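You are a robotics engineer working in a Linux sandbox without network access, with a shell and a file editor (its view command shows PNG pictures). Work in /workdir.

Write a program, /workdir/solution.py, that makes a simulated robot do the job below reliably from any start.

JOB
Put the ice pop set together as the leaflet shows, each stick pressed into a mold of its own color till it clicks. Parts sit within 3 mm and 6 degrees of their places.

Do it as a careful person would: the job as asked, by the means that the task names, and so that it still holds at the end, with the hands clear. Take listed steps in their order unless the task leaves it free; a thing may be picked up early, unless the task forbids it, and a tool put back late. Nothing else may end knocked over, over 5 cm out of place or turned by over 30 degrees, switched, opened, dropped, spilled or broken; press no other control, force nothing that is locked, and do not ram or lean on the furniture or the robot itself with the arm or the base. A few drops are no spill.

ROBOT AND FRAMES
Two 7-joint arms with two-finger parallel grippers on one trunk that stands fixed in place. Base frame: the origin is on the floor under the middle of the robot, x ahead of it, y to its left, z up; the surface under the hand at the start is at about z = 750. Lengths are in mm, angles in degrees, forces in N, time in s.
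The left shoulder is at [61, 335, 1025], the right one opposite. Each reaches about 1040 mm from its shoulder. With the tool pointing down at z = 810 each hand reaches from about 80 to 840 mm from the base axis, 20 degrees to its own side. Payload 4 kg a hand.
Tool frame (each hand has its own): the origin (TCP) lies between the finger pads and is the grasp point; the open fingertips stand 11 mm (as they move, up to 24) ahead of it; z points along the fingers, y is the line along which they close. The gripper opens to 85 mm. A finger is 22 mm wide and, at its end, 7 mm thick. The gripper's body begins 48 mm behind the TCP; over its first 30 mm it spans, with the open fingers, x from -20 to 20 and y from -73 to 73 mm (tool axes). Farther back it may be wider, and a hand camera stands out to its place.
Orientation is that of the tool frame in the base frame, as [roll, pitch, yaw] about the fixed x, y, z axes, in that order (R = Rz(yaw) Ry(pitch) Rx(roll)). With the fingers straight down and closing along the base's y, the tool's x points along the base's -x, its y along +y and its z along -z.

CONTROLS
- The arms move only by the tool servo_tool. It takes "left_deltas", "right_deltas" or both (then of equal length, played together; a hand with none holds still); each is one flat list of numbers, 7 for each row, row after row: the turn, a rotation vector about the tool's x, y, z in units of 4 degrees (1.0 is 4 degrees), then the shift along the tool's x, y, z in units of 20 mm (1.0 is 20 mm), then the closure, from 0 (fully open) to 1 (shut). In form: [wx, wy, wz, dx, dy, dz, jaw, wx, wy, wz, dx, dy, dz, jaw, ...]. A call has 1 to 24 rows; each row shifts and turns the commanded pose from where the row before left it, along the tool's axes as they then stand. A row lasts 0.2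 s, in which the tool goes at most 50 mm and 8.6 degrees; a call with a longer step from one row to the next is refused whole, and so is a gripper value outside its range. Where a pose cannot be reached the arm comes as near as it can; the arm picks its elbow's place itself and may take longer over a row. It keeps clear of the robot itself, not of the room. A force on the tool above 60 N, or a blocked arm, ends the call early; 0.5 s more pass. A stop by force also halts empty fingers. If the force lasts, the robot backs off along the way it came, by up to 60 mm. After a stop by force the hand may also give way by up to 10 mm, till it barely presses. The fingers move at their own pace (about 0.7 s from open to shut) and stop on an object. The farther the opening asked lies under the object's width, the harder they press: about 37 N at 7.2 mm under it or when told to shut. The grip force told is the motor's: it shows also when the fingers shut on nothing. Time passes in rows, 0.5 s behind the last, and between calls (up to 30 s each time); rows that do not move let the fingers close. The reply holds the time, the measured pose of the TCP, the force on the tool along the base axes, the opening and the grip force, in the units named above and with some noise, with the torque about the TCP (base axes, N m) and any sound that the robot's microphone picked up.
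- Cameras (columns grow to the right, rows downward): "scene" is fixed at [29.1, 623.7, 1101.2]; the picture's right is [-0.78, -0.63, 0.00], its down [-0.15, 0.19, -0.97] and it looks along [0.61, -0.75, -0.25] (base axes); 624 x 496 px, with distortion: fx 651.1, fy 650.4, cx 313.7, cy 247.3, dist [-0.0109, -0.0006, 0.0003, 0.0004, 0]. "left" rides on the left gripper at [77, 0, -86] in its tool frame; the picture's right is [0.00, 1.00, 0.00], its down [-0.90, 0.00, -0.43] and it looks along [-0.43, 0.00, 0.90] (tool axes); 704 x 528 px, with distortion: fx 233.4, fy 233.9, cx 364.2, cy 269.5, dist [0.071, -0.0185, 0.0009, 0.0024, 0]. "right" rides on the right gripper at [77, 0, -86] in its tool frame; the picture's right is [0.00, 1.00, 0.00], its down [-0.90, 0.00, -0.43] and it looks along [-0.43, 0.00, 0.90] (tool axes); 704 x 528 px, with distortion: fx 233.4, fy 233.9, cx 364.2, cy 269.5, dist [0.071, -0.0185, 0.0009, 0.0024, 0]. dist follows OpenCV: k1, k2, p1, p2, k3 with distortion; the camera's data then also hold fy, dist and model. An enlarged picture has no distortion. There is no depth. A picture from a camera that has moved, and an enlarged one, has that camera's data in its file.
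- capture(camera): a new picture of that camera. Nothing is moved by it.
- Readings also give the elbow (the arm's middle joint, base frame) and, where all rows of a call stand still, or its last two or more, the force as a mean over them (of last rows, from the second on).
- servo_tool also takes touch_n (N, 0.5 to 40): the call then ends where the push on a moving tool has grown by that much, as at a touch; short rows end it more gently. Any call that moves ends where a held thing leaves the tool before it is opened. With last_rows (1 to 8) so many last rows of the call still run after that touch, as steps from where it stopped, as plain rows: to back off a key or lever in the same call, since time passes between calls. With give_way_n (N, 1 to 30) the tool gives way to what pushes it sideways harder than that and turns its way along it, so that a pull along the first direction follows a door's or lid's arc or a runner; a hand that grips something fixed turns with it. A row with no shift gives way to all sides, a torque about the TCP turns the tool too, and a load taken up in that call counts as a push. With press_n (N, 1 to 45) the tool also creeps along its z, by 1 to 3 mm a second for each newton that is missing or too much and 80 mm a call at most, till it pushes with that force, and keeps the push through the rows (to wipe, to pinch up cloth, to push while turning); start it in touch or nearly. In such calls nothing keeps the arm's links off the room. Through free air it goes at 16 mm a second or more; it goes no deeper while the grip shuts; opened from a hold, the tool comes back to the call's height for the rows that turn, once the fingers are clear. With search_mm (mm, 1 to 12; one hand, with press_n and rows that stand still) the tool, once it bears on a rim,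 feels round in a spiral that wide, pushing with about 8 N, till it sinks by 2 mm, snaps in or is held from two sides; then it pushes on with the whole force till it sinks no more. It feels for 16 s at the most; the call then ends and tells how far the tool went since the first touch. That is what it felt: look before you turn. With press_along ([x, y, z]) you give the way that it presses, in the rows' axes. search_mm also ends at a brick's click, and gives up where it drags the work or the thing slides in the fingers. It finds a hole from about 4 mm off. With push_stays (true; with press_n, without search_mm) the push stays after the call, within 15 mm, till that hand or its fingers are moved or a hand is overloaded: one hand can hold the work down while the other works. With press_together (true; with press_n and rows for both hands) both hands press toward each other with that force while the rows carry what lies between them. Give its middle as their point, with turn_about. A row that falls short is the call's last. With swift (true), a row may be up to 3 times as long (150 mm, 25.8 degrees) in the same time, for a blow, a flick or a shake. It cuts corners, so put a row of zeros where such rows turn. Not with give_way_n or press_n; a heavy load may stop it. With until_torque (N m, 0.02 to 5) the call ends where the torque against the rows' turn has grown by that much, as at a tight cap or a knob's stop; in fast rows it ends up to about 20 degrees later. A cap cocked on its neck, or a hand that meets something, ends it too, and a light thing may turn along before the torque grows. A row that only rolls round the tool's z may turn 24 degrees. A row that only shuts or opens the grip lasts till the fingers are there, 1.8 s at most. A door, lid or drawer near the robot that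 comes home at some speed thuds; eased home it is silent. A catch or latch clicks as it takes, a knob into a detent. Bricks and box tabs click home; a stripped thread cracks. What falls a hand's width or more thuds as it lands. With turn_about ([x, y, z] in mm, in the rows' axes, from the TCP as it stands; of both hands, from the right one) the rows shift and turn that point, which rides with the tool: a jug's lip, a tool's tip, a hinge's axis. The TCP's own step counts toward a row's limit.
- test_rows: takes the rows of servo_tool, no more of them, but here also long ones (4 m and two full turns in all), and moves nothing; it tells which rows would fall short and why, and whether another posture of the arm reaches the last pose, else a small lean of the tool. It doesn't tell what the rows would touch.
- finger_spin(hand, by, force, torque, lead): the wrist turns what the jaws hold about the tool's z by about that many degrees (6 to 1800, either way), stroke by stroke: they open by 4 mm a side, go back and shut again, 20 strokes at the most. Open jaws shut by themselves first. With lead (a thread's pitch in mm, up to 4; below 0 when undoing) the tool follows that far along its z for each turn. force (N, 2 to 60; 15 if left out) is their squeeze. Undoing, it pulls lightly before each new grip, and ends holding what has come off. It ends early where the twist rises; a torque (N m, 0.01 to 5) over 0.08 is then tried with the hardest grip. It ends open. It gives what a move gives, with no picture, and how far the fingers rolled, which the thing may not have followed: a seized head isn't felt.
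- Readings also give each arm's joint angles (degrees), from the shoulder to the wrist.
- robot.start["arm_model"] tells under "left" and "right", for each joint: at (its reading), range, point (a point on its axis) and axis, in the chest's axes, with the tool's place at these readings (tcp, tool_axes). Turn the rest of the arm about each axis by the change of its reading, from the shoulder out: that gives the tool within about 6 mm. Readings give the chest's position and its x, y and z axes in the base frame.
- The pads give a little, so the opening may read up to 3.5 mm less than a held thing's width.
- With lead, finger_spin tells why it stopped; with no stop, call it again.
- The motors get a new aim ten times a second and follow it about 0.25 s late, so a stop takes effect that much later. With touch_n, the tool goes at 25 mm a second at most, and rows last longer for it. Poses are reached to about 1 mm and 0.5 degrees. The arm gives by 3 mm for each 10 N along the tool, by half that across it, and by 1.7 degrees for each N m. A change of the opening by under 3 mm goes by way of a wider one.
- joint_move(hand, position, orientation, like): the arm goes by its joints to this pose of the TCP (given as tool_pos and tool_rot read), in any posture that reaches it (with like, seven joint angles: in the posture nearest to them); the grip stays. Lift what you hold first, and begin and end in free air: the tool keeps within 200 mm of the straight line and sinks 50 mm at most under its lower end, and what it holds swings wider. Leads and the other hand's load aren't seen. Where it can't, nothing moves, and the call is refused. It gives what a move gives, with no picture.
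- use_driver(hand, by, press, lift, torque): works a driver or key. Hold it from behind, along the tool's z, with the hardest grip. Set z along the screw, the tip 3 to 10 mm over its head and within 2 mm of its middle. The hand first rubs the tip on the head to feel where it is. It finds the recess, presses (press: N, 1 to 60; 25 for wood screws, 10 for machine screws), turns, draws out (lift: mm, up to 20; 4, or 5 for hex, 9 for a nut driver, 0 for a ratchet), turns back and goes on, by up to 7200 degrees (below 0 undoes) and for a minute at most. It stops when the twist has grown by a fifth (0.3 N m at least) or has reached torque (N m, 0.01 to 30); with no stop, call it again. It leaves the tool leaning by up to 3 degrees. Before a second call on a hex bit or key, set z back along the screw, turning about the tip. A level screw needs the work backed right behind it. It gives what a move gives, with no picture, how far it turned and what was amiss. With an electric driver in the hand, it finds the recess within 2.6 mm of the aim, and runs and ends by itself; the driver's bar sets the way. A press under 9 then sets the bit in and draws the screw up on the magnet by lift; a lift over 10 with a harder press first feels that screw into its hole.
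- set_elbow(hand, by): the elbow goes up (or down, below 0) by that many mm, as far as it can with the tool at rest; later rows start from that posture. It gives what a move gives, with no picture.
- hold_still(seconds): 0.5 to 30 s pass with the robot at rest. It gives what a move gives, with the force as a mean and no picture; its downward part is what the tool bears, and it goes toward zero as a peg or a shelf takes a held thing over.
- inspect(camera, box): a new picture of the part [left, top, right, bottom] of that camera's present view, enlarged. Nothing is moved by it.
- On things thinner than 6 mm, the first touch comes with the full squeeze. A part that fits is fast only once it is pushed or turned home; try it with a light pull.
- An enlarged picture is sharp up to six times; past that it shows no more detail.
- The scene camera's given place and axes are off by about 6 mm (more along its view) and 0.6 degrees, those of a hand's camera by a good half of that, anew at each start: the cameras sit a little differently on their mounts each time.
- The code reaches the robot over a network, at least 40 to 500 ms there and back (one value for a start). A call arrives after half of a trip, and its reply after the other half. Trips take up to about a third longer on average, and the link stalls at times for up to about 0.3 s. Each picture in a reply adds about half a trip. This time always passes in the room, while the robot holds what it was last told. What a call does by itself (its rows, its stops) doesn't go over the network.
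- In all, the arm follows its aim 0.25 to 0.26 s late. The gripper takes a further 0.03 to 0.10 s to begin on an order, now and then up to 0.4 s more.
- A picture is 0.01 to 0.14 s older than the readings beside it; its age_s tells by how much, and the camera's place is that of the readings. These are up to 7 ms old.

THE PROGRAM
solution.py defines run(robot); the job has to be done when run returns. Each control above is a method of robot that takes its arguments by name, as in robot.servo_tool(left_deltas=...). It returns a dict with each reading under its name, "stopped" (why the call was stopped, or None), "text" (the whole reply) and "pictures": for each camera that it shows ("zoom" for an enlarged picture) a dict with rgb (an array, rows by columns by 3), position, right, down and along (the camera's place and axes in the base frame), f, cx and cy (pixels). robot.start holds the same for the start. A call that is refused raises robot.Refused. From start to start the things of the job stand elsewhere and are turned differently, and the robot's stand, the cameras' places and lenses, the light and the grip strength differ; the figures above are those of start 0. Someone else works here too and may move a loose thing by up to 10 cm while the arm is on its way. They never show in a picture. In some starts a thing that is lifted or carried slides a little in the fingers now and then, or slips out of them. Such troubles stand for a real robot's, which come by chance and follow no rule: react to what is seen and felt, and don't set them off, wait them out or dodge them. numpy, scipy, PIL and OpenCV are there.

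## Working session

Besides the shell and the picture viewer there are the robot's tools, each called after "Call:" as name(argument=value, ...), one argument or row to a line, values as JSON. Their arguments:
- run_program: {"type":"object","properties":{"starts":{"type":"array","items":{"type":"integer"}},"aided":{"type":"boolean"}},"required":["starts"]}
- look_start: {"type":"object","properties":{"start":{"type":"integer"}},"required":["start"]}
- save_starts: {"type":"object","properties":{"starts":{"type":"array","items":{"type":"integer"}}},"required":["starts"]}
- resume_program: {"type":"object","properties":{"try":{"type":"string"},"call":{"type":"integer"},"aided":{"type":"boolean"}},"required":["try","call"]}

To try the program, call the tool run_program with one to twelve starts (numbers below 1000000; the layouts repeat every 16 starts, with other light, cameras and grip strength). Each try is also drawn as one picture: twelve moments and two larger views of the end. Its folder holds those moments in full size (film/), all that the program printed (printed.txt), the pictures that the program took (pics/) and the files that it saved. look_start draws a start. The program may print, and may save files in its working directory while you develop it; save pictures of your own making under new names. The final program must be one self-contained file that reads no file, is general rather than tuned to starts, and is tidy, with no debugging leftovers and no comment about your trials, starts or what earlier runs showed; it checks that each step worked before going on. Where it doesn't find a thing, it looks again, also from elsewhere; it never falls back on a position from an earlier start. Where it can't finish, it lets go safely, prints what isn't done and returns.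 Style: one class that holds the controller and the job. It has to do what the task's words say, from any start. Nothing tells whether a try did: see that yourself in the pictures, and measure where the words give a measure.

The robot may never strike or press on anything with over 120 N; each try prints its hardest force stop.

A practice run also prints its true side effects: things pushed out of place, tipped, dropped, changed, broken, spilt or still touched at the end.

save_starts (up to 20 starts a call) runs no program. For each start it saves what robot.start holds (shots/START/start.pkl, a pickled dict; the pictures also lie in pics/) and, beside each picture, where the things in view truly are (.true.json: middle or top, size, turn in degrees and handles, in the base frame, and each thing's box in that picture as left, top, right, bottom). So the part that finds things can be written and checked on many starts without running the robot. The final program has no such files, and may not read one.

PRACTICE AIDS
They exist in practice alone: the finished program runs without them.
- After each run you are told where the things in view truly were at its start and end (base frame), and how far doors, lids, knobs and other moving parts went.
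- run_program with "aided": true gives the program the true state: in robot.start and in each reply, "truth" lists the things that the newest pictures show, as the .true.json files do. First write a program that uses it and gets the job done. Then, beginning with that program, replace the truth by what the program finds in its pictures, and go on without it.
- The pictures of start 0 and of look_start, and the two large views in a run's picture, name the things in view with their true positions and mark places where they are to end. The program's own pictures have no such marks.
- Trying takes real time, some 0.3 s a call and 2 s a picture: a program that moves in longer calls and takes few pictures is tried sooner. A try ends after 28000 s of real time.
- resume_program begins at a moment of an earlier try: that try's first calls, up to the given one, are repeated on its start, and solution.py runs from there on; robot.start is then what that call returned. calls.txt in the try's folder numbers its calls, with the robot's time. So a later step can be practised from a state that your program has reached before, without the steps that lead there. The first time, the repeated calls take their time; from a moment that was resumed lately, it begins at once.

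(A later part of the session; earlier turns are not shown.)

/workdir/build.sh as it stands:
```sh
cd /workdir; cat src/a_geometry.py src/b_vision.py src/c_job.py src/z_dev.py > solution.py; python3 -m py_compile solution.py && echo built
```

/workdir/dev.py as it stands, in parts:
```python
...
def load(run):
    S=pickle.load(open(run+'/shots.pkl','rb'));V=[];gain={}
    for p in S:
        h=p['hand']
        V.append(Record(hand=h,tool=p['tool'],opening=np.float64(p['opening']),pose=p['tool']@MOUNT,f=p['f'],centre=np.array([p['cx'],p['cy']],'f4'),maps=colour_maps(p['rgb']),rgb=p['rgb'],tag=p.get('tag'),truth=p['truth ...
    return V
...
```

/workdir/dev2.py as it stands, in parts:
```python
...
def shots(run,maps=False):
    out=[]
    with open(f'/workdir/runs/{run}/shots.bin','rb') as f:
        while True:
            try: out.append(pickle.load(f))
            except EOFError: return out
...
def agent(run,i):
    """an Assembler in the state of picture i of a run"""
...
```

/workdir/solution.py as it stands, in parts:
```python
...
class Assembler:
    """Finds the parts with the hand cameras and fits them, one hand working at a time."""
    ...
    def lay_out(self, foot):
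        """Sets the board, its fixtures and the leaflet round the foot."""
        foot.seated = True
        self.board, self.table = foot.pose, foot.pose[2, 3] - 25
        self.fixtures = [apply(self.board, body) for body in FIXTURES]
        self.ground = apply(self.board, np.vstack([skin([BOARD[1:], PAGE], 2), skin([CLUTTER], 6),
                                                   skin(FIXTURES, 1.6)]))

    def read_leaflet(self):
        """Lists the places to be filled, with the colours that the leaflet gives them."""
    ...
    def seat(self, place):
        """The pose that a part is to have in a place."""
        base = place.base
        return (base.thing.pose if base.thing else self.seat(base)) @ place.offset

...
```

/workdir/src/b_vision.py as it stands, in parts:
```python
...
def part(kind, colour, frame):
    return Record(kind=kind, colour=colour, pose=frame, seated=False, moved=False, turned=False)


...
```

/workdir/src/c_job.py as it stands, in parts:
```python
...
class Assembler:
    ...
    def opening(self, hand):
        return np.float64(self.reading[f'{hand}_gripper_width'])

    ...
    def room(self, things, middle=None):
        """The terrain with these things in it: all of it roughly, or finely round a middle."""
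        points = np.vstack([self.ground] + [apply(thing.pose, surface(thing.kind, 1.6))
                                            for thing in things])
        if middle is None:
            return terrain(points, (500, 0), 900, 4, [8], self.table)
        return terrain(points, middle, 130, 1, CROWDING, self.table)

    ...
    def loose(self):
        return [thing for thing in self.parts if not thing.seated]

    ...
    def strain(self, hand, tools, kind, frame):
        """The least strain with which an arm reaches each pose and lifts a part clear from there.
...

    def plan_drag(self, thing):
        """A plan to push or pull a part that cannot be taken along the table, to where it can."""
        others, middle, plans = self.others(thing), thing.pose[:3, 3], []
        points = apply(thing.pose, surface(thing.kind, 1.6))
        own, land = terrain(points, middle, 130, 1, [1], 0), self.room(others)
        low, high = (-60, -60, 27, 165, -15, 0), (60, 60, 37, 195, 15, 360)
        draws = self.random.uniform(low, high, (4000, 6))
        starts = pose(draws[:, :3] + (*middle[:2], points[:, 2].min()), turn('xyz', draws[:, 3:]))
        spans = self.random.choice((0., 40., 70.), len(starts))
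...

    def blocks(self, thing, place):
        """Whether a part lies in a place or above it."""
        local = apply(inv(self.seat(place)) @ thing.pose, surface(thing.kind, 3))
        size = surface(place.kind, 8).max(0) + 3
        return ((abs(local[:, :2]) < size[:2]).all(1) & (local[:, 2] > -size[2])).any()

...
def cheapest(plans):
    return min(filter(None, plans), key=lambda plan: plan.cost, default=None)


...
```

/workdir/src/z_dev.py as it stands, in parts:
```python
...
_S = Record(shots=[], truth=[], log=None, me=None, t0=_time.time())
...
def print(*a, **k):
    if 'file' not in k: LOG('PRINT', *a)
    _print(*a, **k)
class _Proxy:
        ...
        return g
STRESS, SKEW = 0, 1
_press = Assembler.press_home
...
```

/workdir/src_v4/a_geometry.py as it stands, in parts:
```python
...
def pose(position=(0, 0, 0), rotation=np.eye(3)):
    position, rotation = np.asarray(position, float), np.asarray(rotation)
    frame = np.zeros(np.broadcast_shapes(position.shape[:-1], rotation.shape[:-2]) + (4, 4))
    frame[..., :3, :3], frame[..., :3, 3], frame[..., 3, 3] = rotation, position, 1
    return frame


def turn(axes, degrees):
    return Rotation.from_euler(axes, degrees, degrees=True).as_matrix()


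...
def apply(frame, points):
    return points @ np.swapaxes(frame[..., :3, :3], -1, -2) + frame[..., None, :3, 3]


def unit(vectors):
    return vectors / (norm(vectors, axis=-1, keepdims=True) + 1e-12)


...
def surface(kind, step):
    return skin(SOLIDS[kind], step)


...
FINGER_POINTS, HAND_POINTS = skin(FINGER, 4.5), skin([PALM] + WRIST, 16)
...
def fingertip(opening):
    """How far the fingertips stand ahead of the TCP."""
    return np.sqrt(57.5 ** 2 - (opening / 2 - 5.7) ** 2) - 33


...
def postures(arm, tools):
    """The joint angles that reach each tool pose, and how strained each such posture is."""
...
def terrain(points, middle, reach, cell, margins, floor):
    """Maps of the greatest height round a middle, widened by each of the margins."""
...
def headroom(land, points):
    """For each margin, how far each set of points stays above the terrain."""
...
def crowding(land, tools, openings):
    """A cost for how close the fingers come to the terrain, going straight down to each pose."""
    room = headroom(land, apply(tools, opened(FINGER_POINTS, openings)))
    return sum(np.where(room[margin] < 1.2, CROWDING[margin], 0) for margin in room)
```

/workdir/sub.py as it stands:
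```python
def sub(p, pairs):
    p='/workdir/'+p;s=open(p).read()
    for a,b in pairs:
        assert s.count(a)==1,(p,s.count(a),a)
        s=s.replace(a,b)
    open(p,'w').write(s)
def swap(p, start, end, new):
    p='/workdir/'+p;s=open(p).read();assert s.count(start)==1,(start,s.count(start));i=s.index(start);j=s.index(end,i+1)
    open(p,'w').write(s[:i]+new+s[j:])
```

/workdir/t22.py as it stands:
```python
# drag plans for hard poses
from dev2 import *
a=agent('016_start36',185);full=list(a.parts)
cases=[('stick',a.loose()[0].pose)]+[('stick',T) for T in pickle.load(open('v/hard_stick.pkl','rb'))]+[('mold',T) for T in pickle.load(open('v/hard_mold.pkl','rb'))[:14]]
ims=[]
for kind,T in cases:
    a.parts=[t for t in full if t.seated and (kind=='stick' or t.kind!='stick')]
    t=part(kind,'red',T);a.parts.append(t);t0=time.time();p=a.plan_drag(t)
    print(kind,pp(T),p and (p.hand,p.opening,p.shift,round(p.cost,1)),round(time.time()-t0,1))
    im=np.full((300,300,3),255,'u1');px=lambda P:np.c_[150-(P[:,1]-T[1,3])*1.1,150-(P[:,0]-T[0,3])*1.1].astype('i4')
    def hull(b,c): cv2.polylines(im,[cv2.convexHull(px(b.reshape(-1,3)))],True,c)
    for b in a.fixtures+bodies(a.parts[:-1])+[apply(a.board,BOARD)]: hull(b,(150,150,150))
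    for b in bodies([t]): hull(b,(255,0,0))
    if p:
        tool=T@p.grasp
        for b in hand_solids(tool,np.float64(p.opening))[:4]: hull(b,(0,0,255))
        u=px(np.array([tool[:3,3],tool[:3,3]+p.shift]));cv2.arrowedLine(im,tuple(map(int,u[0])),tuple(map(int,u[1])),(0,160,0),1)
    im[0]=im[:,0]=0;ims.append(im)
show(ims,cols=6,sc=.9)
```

View /workdir/v/m.png

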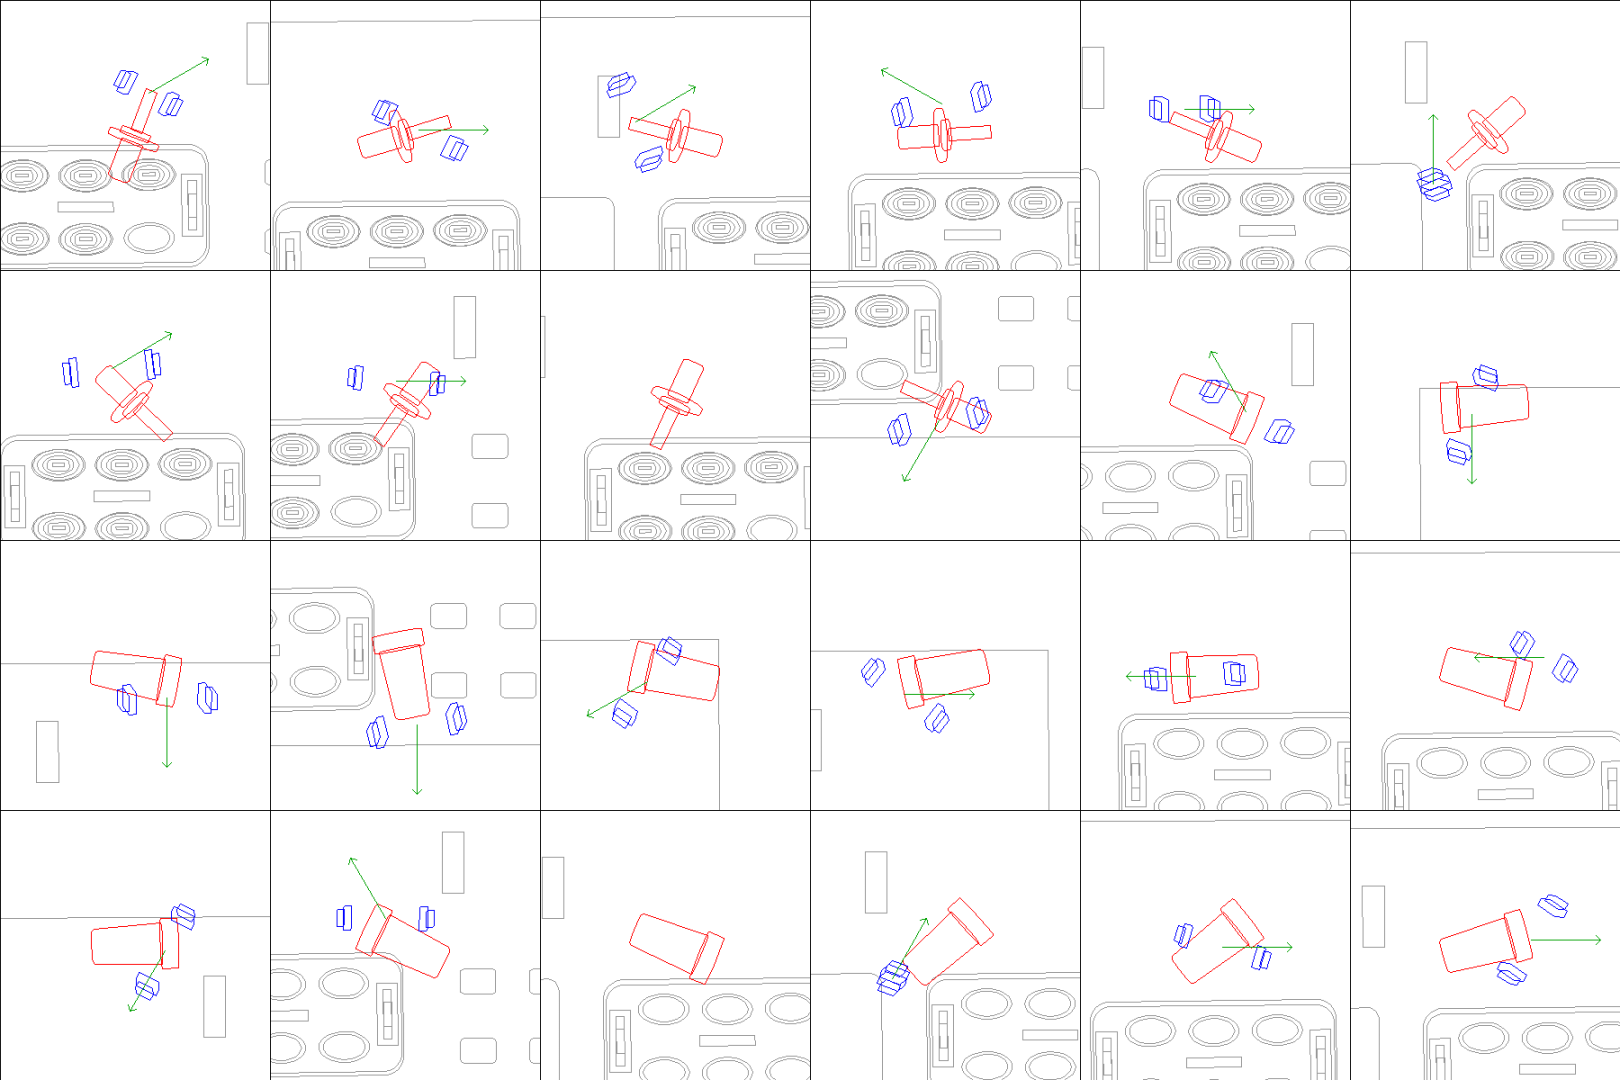

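```bash
cd /workdir && cat > e.py <<'EOF'
from sub import sub,swap
swap('src/c_job.py','    def plan_drag(self','    def blocks(self','''    def drags(self, thing, shift):
        """Ways to move a part along the table by a shift: nipped by the fingers, or pushed with them shut."""
        others, middle, count = self.others(thing), thing.pose[:3, 3] + shift / 2, 1500
        points, path = apply(thing.pose, surface(thing.kind, 1.6)), pose(np.linspace(0 * shift, shift, 8))
        own, near = terrain(points, middle, 130, 1, [1, 2], 0), self.room(others, middle)
        caught = (headroom(near, apply(path, points)[:, :, None])[1] < -4).sum(1)
        if caught.max() > caught[0] + 20 or caught[-1] > caught[0] / 2:
            return []
        core = apply(thing.pose, self.random.choice(surface(thing.kind, 3), count) * (.5, .5, .85))
        run_up, height, lean, yaw = self.random.uniform((15, 3, -25, 0), (40, 10, 25, 360), (count, 4)).T
        openings = self.random.choice((0., 30., 45., 70.), count)
        spots = core - np.outer(run_up * (openings == 0), unit(shift))
        spots[:, 2] = points[:, 2].min() + height
        tools = pose(spots, turn('yz', np.c_[180 + lean, yaw])) @ pose((0, 0, -fingertip(0)))
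        costs = crowding(own, tools, openings) + np.where(openings, 0, 1 + run_up / 20)
        tools, openings, costs = (values[np.isfinite(costs)] for values in (tools, openings, costs))
        land = self.room(others)
        for step in path:
            costs += np.where(headroom(land, apply(step @ tools, HAND_POINTS))[8] > 3, 0, np.inf)
            costs += (crowding(near, step @ tools, openings) + crowding(near, step @ tools, 0 * openings)) / 8
            tools, openings, costs = (values[np.isfinite(costs)] for values in (tools, openings, costs))
        return [Record(thing=thing, hand=hand, grasp=inv(thing.pose) @ tool, opening=opening, shift=shift, cost=cost)
                for hand in SIDES for tool, opening, cost in zip(tools, openings, costs + np.maximum(*(
                    self.strain(hand, step @ tools, thing.kind, thing.pose) for step in path[[0, -1]])))
                if np.isfinite(cost)]

    def plan_drag(self, thing):
        """A plan to move a part that cannot be taken along the table, if possible to where it can."""
        plans = []
        for heading, length in product(range(0, 360, 30), (40, 70)):
            plan = cheapest(self.drags(thing, length * turn('z', heading)[:, 0]))
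            if plan:
                picks = self.picks(part(thing.kind, thing.colour, pose(plan.shift) @ thing.pose), self.others(thing))
                plan.cost += min([pick.cost for pick in picks] + [15]) + 3 * self.random.random() - length / 20
                plans.append(plan)
        return cheapest(plans)

''')
EOF
python3 e.py && python3 t22.py
```

```text
Still running in the background as job /tmp/bash_jobs.1000/87333d1ee38a (pid 7127).
```

View /workdir/v/m.png

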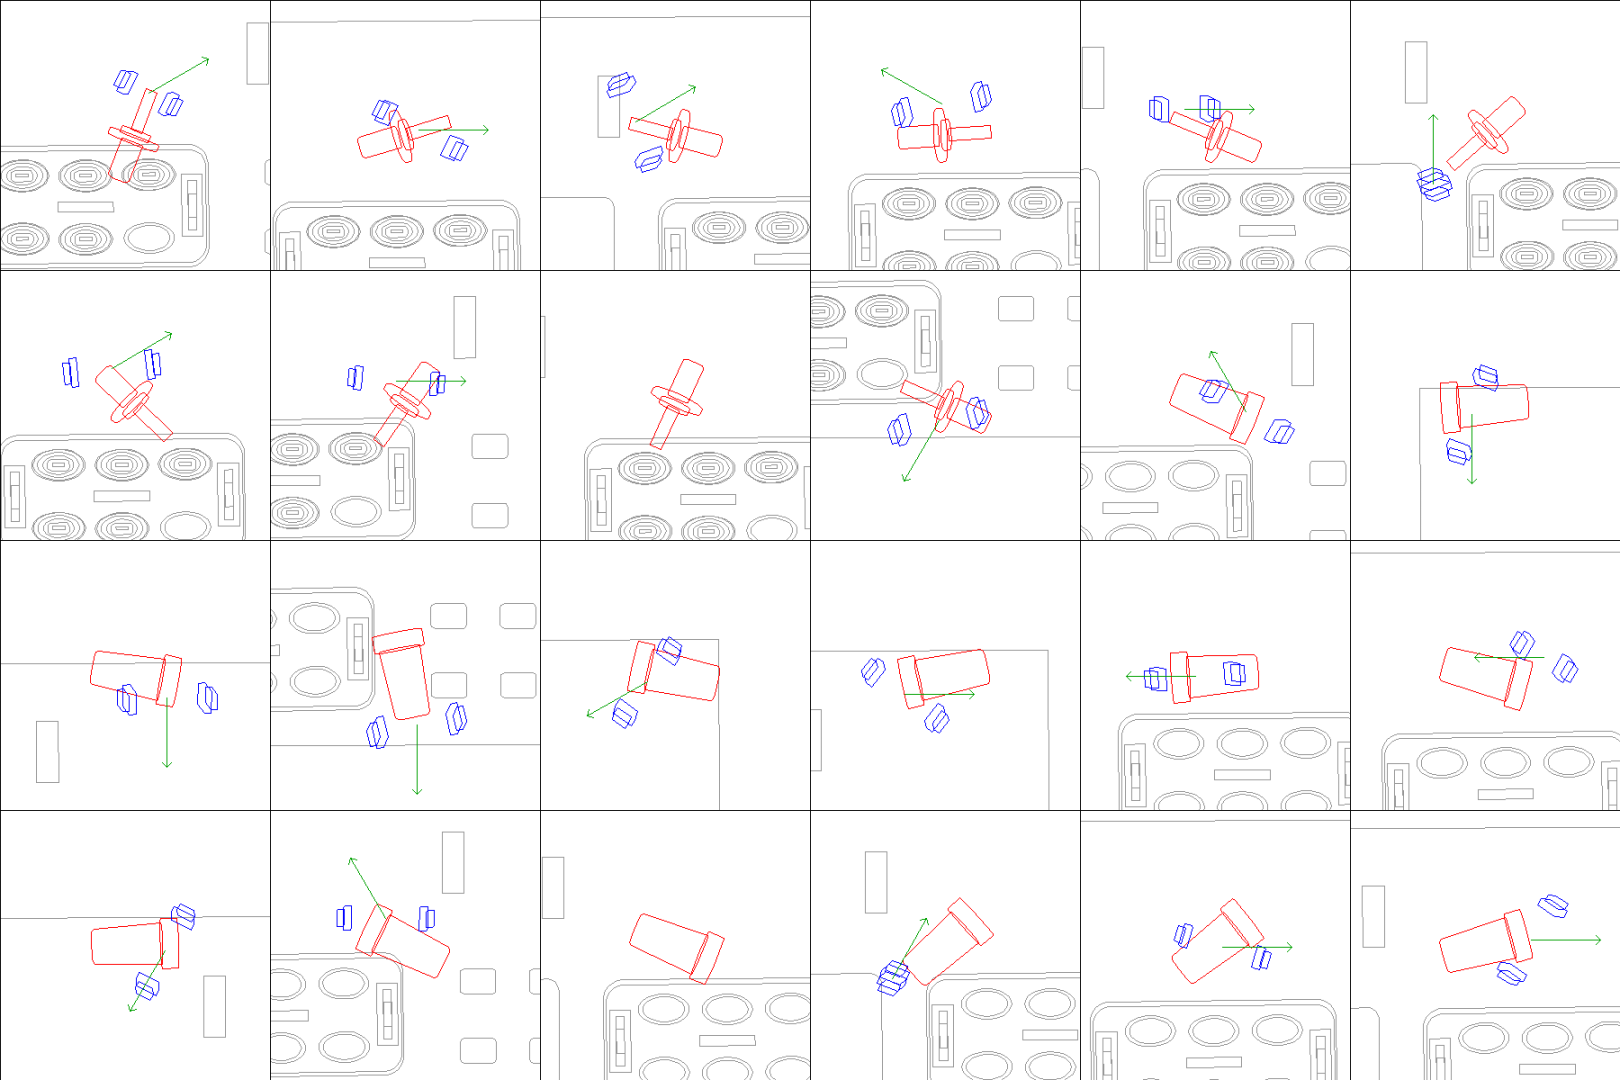

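```bash
cat /tmp/bash_jobs.1000/87333d1ee38a/stdout | sed 's/np.float64//g'
```

```text
stick [ 661.4 -120.   779.7][-110.6   94.4   15.1] None 14.7
stick [717.8 -78.2 779.1][-163.3  104.    -0. ] ('right', (70.0), array([ -0., -70.,   0.]), (2.5)) 35.9
stick [713.8  38.7 779.1][ -14.6  104.  -180. ] ('left', (0.0), array([ 34.6, -20. ,   0. ]), (2.4)) 35.2
stick [689.7 -42.4 779.1][-175.9  104.   180. ] None 17.3
stick [685.2 -17.3 779.1][-22.4 104.    0. ] None 18.0
stick [679.7  36.2 779.1][  42.  104. -180.] ('left', (70.0), array([20. , 34.6,  0. ]), (3.9)) 16.0
stick [680.9 -83.3 779.1][135.7 104.  180. ] None 13.2
stick [ 665.2 -183.8  779.1][  55.3  104.  -180. ] ('right', (70.0), array([ -0., -40.,   0.]), (0.4)) 19.2
stick [684.2 -36.5 779.1][  65.3  104.  -180. ] None 17.3
stick [ 526.2 -197.7  779.1][-24.2 104.    0. ] ('right', (45.0), array([-35. , -60.6,   0. ]), (-2.0)) 20.4
mold [ 692.5 -155.5  775.3][-22.2  86.    0. ] ('right', (70.0), array([34.6, 20. ,  0. ]), (2.5)) 18.4
mold [815.2 279.8 775.4][-175.9   86.    -0. ] ('left', (70.0), array([-70.,   0.,   0.]), (-1.0)) 86.3
mold [ 821.4 -332.6  775.4][ -10.4   86.  -180. ] ('right', (70.0), array([-60.6, -35. ,   0. ]), (-0.6)) 44.7
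mold [ 563.9 -225.2  775.3][101.2  86.  180. ] ('right', (0.0), array([40.,  0.,  0.]), (17.8)) 5.1
mold [ 797.6 -439.6  775.4][167.7  86.  180. ] ('right', (70.0), array([-60.6,  35. ,   0. ]), (-1.8)) 78.8
mold [ 809.1 -380.2  775.4][-167.9   86.    -0. ] ('right', (70.0), array([-70.,   0.,   0.]), (-0.9)) 68.3
mold [689.7 -42.4 775.3][-175.9   86.   180. ] ('right', (0.0), array([ 0., 40.,  0.]), (16.9)) 15.4
mold [709.2 -49.2 775.3][ -14.9   86.  -180. ] ('right', (70.0), array([ 0., 70.,  0.]), (4.6)) 24.7
mold [ 805.5 -163.8  775.4][ 2.5 86.   0. ] ('right', (70.0), array([-70.,   0.,   0.]), (-1.4)) 20.1
mold [ 660.3 -195.8  775.3][154.1  86.  180. ] ('right', (70.0), array([40.,  0.,  0.]), (14.7)) 8.0
mold [685.2 -17.3 775.3][-22.4  86.    0. ] None 11.2
mold [679.7  36.2 775.3][  42.   86. -180.] ('left', (70.0), array([70.,  0.,  0.]), (0.2)) 11.2
mold [707.4 -71.  775.3][  38.2   86.  -180. ] ('right', (70.0), array([ 35. , -60.6,   0. ]), (0.4)) 23.5
mold [714.1  -7.  775.3][15.3 86.   0. ] ('right', (70.0), array([ -0., -70.,   0.]), (-0.1)) 28.4
```

View /workdir/v/m.png

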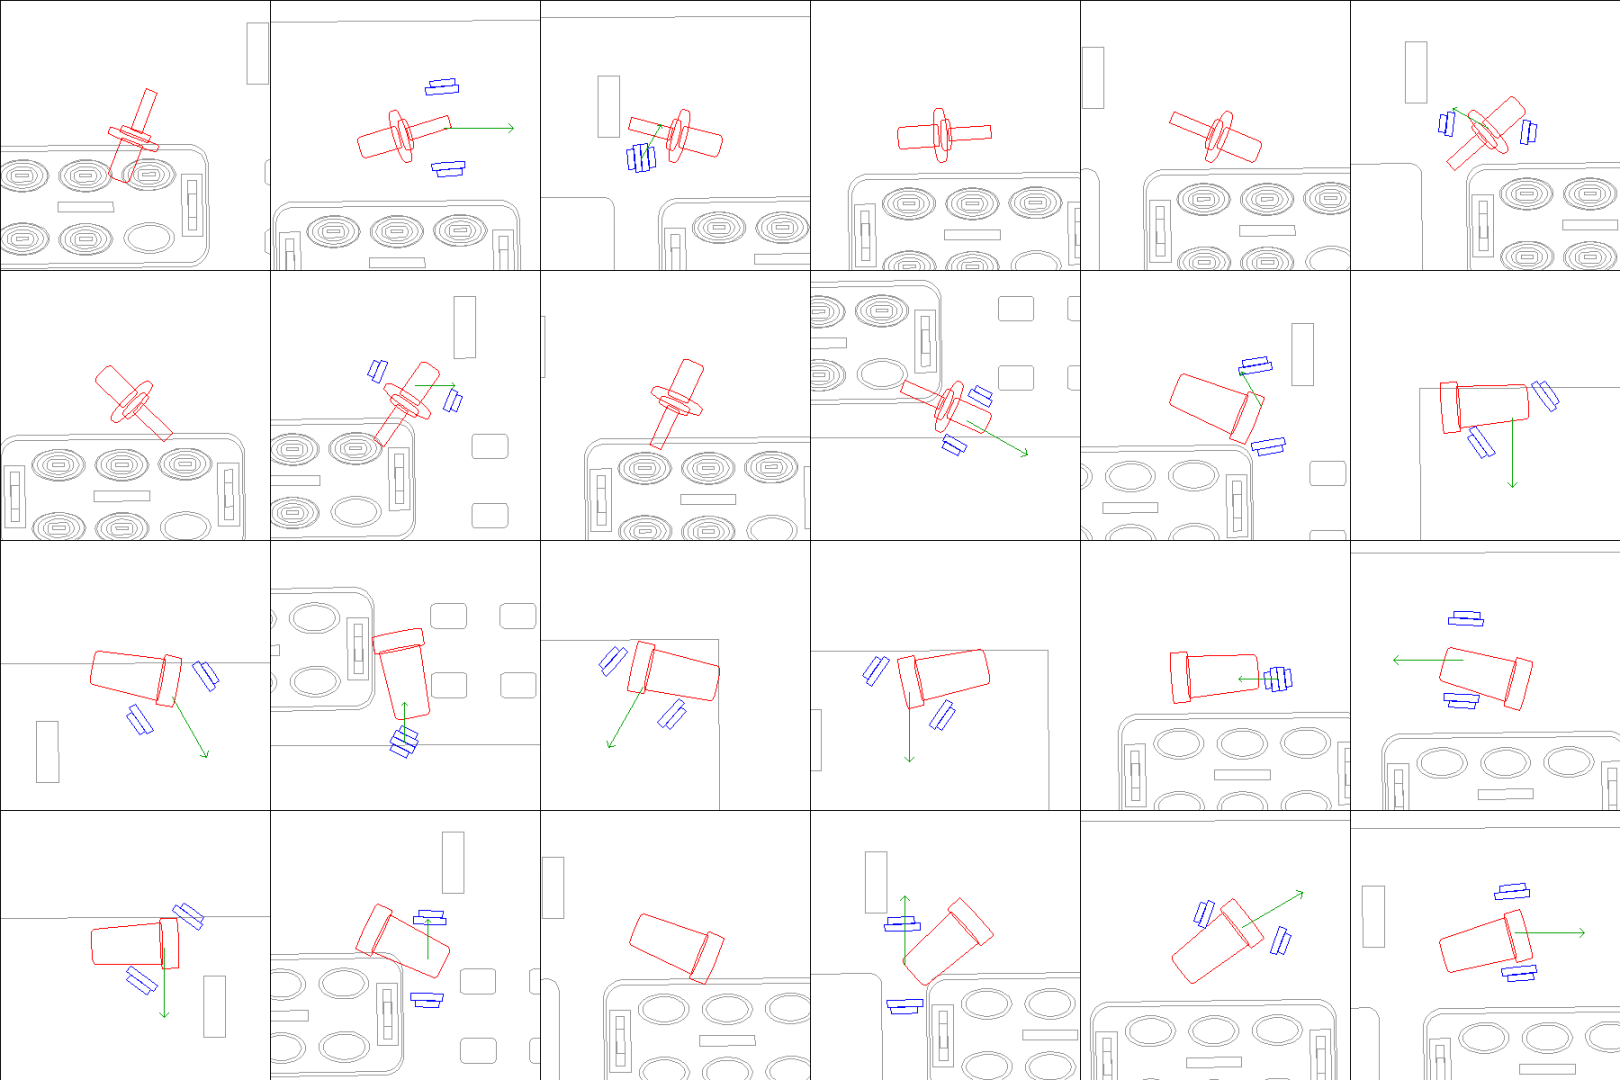

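```bash
cd /workdir && cat > t23.py <<'EOF'
from dev2 import *
a=agent('016_start36',185);t=a.loose()[0];others=a.others(t);land=a.room(others)
print(abs(a.arms['right'].links),a.arms['right'].shoulder,len(HAND_POINTS),len(FINGER_POINTS))
r=np.random.default_rng(0)
for spot in ((700,-134),(690,-130),(715,-20),(700,-20),(690,-20)):
    n=3000;lx,ly,yaw=r.uniform((-45,-45,0),(45,45,360),(n,3)).T
    R=Rotation.from_rotvec(np.c_[lx,ly,0*lx],degrees=True).as_matrix()@turn('yz',np.c_[180+0*yaw,yaw])
    tools=pose((*spot,768),R)@pose((0,0,-24));t0=time.time()
    hr=headroom(land,apply(tools,HAND_POINTS))[8]>3;tools=tools[hr];t1=time.time()
    for h in SIDES:
        s=a.strain(h,tools,'stick',t.pose);ok=np.isfinite(s);s0=postures(a.arms[h],tools)[1].min(1)
        print(spot,h,hr.sum(),ok.sum(),np.isfinite(s0).sum(),tools[ok,:2,2].min(0).round(2).tolist() if ok.any() else '',tools[ok,:2,2].max(0).round(2).tolist() if ok.any() else '',round(t1-t0,2),round(time.time()-t1,2))
EOF
python3 t23.py
```

```text
[420.7 314.4 309.5] [  60.1 -330.  1024.9] 748 733
(700, -134) left 738 1 2 [-0.08, -0.67] [-0.08, -0.67] 0.54 0.6
(700, -134) right 738 58 103 [-0.2, -0.1] [0.09, 0.7] 0.54 1.32
(690, -130) left 619 0 0   0.6 1.12
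(690, -130) right 619 36 64 [-0.24, 0.22] [0.01, 0.68] 0.6 2.27
(715, -20) left 973 51 95 [-0.12, -0.7] [0.15, -0.18] 0.68 1.23
(715, -20) right 973 33 82 [-0.16, 0.14] [0.13, 0.69] 0.68 2.3
(700, -20) left 803 22 44 [-0.16, -0.69] [0.04, -0.31] 0.59 0.74
(700, -20) right 803 7 28 [-0.18, 0.43] [-0.08, 0.64] 0.59 1.45
(690, -20) left 610 8 31 [-0.2, -0.69] [-0.05, -0.35] 0.38 0.49
(690, -20) right 610 4 18 [-0.23, 0.14] [-0.01, 0.66] 0.38 0.99
```

```bash
cd /workdir && cat > e.py <<'EOF'
from sub import sub,swap
swap('src/c_job.py','    def drags(self','    def blocks(self','''    def drag_by(self, thing, shift):
        """A way to move a part along the table by a shift: nipped by the fingers, or pushed with them shut."""
        others, middle, count = self.others(thing), thing.pose[:3, 3] + shift / 2, 2500
        points, path = apply(thing.pose, surface(thing.kind, 1.6)), pose(np.linspace(0 * shift, shift, 8))
        own, near = terrain(points, middle, 130, 1, [1, 2], 0), self.room(others, middle)
        caught = (headroom(near, apply(path, points)[:, :, None])[1] < -4).sum(1)
        if caught.max() > caught[0] + 20 or caught[-1] > caught[0] / 2:
            return None
        core = apply(thing.pose, self.random.choice(surface(thing.kind, 3), count) * (.3, .3, .85))
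        run_up, height, *angles = self.random.uniform((15, 5, 0, 140, 0), (40, 11, 360, 180, 360), (count, 5)).T
        openings, rotations = self.random.choice((0., 25., 40., 70.), count), turn('zyz', np.transpose(angles))
        spots, step = core - np.outer(run_up * (openings == 0), unit(shift)), openings * abs(rotations[:, 2, 1])
        spots[:, 2] = points[:, 2].min() + height + step / 2
        tools, land = pose(spots, rotations) @ pose((0, 0, -fingertip(0))), self.room(others)
        costs = np.where(openings, step / 10, 1 + run_up / 20)
        keep = np.flatnonzero(spots[:, 2] + step / 2 < core[:, 2])
        costs[keep] += crowding(own, tools[keep], openings[keep])
        for moved in path[:, None] @ tools:
            keep = keep[np.isfinite(costs[keep])]
            keep = keep[headroom(land, apply(moved[keep], HAND_POINTS))[8] > 3]
            costs[keep] += sum(crowding(near, moved[keep], share * openings[keep]) for share in (0, 1)) / 8
        keep = keep[np.isfinite(costs[keep])][:200]
        return cheapest(
            Record(thing=thing, hand=hand, grasp=inv(thing.pose) @ tools[index], opening=openings[index],
                   shift=shift, cost=costs[index] + strain)
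            for hand in SIDES for index, strain in zip(keep, np.maximum(*(
                self.strain(hand, end @ tools[keep], thing.kind, thing.pose) for end in path[[0, -1]])))
            if np.isfinite(strain))

    def plan_drag(self, thing):
        """A plan to move a part that cannot be taken along the table, if possible to where it can."""
        plans = []
        for heading, length in self.random.uniform((0, 35), (360, 80), (60, 2)):
            plan = self.drag_by(thing, length * turn('z', heading)[:, 0])
            if plan:
                picks = self.picks(part(thing.kind, thing.colour, pose(plan.shift) @ thing.pose), self.others(thing))
                plan.cost += min([pick.cost for pick in picks] + [15]) + (80 - length) / 15
                plans.append(plan)
            if len(plans) > 7:
                break
        return cheapest(plans)

''')
EOF
python3 e.py && sed -i 's/\[:14\]\]/[:14:1]][3::2]/' t22.py && time timeout 570 python3 t22.py | sed 's/np.float64//g'
```

```text
stick [ 661.4 -120.   779.7][-110.6   94.4   15.1] ('right', (25.0), array([ 20.6, -31.9,   0. ]), (18.2)) 32.3
stick [717.8 -78.2 779.1][-163.3  104.    -0. ] ('right', (40.0), array([46., 50.,  0.]), (4.8)) 55.7
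stick [713.8  38.7 779.1][ -14.6  104.  -180. ] ('left', (40.0), array([ 77.4, -14.2,   0. ]), (3.5)) 26.8
stick [689.7 -42.4 779.1][-175.9  104.   180. ] ('right', (70.0), array([ 30.2, -62.1,   0. ]), (7.1)) 48.1
stick [685.2 -17.3 779.1][-22.4 104.    0. ] ('left', (40.0), array([ 66.2, -12.9,   0. ]), (5.4)) 44.8
stick [679.7  36.2 779.1][  42.  104. -180.] ('left', (0.0), array([ 50.5, -17.7,   0. ]), (6.2)) 32.5
stick [680.9 -83.3 779.1][135.7 104.  180. ] ('right', (70.0), array([ 11.5, -72.7,   0. ]), (4.4)) 32.2
stick [ 665.2 -183.8  779.1][  55.3  104.  -180. ] ('right', (70.0), array([ -4.6, -79.1,   0. ]), (0.9)) 28.3
stick [684.2 -36.5 779.1][  65.3  104.  -180. ] ('right', (70.0), array([ 27.6, -57.2,   0. ]), (5.4)) 37.1
stick [ 526.2 -197.7  779.1][-24.2 104.    0. ] ('right', (40.0), array([-76.7, -11.7,   0. ]), (0.6)) 13.0
mold [ 563.9 -225.2  775.3][101.2  86.  180. ] ('right', (0.0), array([52.3, -1.1,  0. ]), (20.2)) 7.6
mold [ 809.1 -380.2  775.4][-167.9   86.    -0. ] ('right', (70.0), array([-50.3,  -5.7,   0. ]), (3.4)) 21.7
mold [709.2 -49.2 775.3][ -14.9   86.  -180. ] ('right', (70.0), array([29.5, 72.3,  0. ]), (4.6)) 19.5
mold [ 660.3 -195.8  775.3][154.1  86.  180. ] ('right', (70.0), array([64.1, 16.4,  0. ]), (2.5)) 18.6
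mold [679.7  36.2 775.3][  42.   86. -180.] ('left', (0.0), array([ 60.4, -17.9,   0. ]), (5.8)) 20.2
mold [714.1  -7.  775.3][15.3 86.   0. ] ('left', (70.0), array([31.9, 35.6,  0. ]), (4.2)) 24.4
real	7m47.553s
user	5m43.035s
sys	1m4.756s
```

View /workdir/v/m.png

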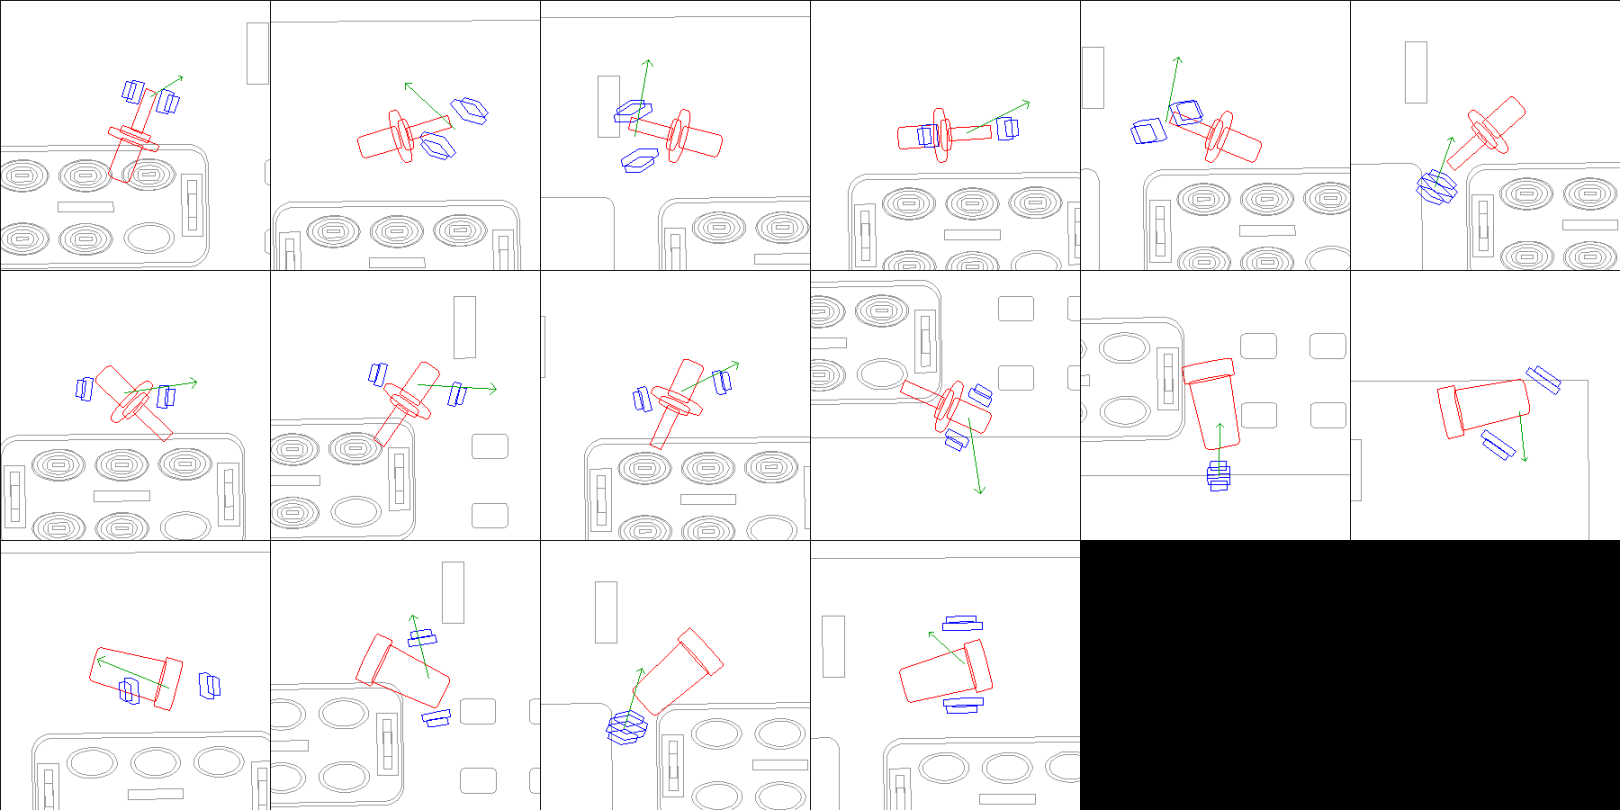

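```bash
cd /workdir && tail -30 runs/016_start36/calls.txt | cut -c1-150; top -bn1 | head -12
```

```text
675 1656.6 s inspect
676 1657.1 s inspect
677 1659.3 s servo_tool
678 1663.4 s joint_move
679 1663.6 s inspect
680 1667.7 s joint_move
681 1667.9 s inspect
682 1670.1 s joint_move
683 1670.2 s inspect
684 1675.3 s joint_move
685 1675.5 s inspect
686 1679.4 s joint_move
687 1679.6 s inspect
688 1683.3 s joint_move
689 1683.5 s inspect
690 1688.9 s joint_move
691 1690.4 s servo_tool
692 1698.6 s joint_move
693 1698.8 s inspect
694 1702.3 s joint_move
695 1702.5 s inspect
696 1705.0 s joint_move
697 1705.2 s inspect
698 1710.2 s joint_move
699 1710.3 s inspect
700 1712.7 s joint_move
701 1712.9 s inspect
702 1718.3 s joint_move
703 1718.4 s inspect
704 1729.3 s joint_move
top - 07:11:55 up 12:03,  0 users,  load average: 1.01, 1.06, 1.16
Tasks: 73 total, 2 running, 71 sleep, 0 d-sleep, 0 stopped, 0 zombie
%Cpu(s):  0.0 us,  2.1 sy,  0.0 ni, 87.5 id,  4.2 wa,  0.0 hi,  0.0 si,  6.2 st 
MiB Mem :   3987.2 total,   3431.7 free,    382.3 used,    408.1 buff/cache     
MiB Swap:      0.0 total,      0.0 free,      0.0 used.   3604.9 avail Mem 

  PID USER      PR  NI    VIRT    RES    SHR S  %CPU  %MEM     TIME+ COMMAND
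  440 root      20   0   36000  18976   5532 S   4.8   0.5   7:08.10 python3.13
    1 root      10 -10   70076  15360  10080 S   0.0   0.4   4:29.28 process_a+
    2 root      20   0       0      0      0 S   0.0   0.0   0:00.01 kthreadd
    3 root      20   0       0      0      0 S   0.0   0.0   0:00.00 pool_work+
    4 root       0 -20       0      0      0 I   0.0   0.0   0:00.00 kworker/R+
```

Call:
save_starts(
  starts=[36],
)

```text
shots/36: start.pkl, pics/000_scene.true.json, pics/000_right.true.json, pics/000_left.true.json
```

```bash
cd /workdir && sed -i 's/^STRESS, SKEW = 0, 1/STRESS, SKEW = 0, 0/' src/z_dev.py && cat > mkresume.py <<'EOF'
# append a restored state to solution.py:  mkresume.py RUN IDX
from dev2 import *
import base64
run,i=sys.argv[1],int(sys.argv[2]);S=shots(run);p=S[i];start=int(run.split('start')[1].split('_')[0])
r=pickle.load(open(f'shots/{start}/start.pkl','rb'))
pics={k:dict(position=v['position'],f=v['f'],cx=v['cx'],cy=v['cy'],shape=v['rgb'].shape) for k,v in r['pictures'].items()}
st=dict(arm_model=r['arm_model'],pics=pics,mounts={h:next(q['mount'] for q in S[:i+1][::-1] if q['hand']==h) for h in SIDES},board=p['board'],parts=p['parts'])
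open('solution.py','a').write(f'''
def run(robot):
    import base64
    global read_panel
    st = _pickle.loads(base64.b64decode({base64.b64encode(pickle.dumps(st))!r}))
    _S.drops, _S.rng = 0, np.random.default_rng(1)
    r = _Proxy(robot); r.start = dict(robot.hold_still(seconds=.5), arm_model=st['arm_model'], pictures={{k: dict(v, rgb=np.zeros(v['shape'])) for k, v in st['pics'].items()}})
    a = Assembler(r); _S.me = a; a.mounts = st['mounts']; a.closure = dict.fromkeys(SIDES, .01)
    for k, c, T, s in st['parts']: a.parts.append(part(k, c, T)); a.parts[-1].seated = s
    a.lay_out(part('foot', 'white', st['board'])); a.look_from = lambda *x: None
    read_panel = lambda *x: ['red', 'green', 'yellow', 'red', 'green', 'yellow']; a.read_leaflet(); del a.look_from
    for pl in a.places:
        for t in a.parts[1:]:
            if t.seated and not pl.thing and pl.base.thing and t.kind == pl.kind and norm(a.seat(pl)[:3, 3] - t.pose[:3, 3]) < 8: pl.thing = t
    a.run()
''')
EOF
sleep 20; ls shots/36 && sh build.sh && python3 mkresume.py 016_start36 185
```

```text
pics
start.pkl
built
```

Call:
resume_program(
  try="016_start36",
  call=704,
  aided=true,
)

```text
start 36: the program ran to its end; ended at 3273 s after 557 calls; force stops 1, the hardest at 76 N; side effects: none; picture: runs/018_start36/film.png
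truly, at the start (base frame, mm): blue stand leg middle [743.0, 105.0, 804.0], turned -90.0 degrees; blue stand leg middle [743.0, -245.0, 804.0], turned -90.0 degrees; white rack plate middle [748.0, -70.0, 776.0], turned -90.0 degrees; red ice pop mold middle [540.0, 439.0, 763.0], turned 138.0 degrees; yellow ice pop mold middle [675.0, 304.0, 805.0], turned 12.0 degrees; green ice pop mold middle [496.0, 273.0, 805.0], turned 55.0 degrees; green ice pop mold middle [498.0, 161.0, 805.0], turned 176.0 degrees; red ice pop mold middle [481.0, -18.0, 793.0], turned 110.0 degrees; yellow ice pop mold middle [473.0, 74.0, 793.0], turned 88.0 degrees; red ice pop stick middle [475.0, -247.0, 770.0], turned 178.0 degrees; yellow ice pop stick middle [510.0, -176.0, 777.0], turned 93.0 degrees; green ice pop stick middle [778.0, -351.0, 779.0], turned -113.0 degrees; green ice pop stick middle [709.0, -336.0, 779.0], turned -154.0 degrees; red ice pop stick middle [627.0, -209.0, 780.0], turned -72.0 degrees; yellow ice pop stick middle [711.0, -456.0, 779.0], turned 113.0 degrees; ice pop stand foot middle [588.0, -70.0, 775.0], turned -90.0 degrees
truly, at the end (base frame, mm): blue stand leg middle [602.0, -116.0, 810.0], turned -50.0 degrees; blue stand leg middle [462.0, 48.0, 810.0], turned -49.0 degrees; white rack plate middle [363.0, 254.0, 800.0], turned -75.0 degrees; red ice pop mold middle [401.0, -250.0, 763.0], turned 168.0 degrees; yellow ice pop mold middle [443.0, 209.0, 793.0], turned 160.0 degrees; green ice pop mold middle [367.0, 145.0, 763.0], turned 88.0 degrees; green ice pop mold middle [387.0, 321.0, 792.0], turned -78.0 degrees; red ice pop mold middle [408.0, 272.0, 785.0], turned 102.0 degrees; yellow ice pop mold middle [340.0, 247.0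, 781.0], turned -72.0 degrees; red ice pop stick middle [786.0, -345.0, 779.0], turned 66.0 degrees; yellow ice pop stick middle [379.0, 257.0, 769.0], turned 106.0 degrees; green ice pop stick middle [410.0, 73.0, 767.0], turned 98.0 degrees; green ice pop stick middle [409.0, 142.0, 766.0], turned 89.0 degrees; red ice pop stick middle [729.0, -429.0, 779.0], turned -131.0 degrees; yellow ice pop stick middle [758.0, -69.0, 779.0], turned 91.0 degrees; tray divider middle [438.0, 691.0, 788.0], turned -90.0 degrees
the right arm was stopped: stopped (right hand): the force on the tool passed its limit at 76 N (the readings are from after the stop); the commanded pose is now the measured one; looking again
there is no room to lay the part down; letting go
the yellow stick does not lie in the hand as it should; looking again
the yellow stick does not lie in the hand as it should; letting go
the left hand missed the blue leg; looking again
Not done: white plate, yellow mold, red mold, red mold, green mold, green mold, yellow mold, red stick, yellow stick, green stick, green stick, red stick, yellow stick
```

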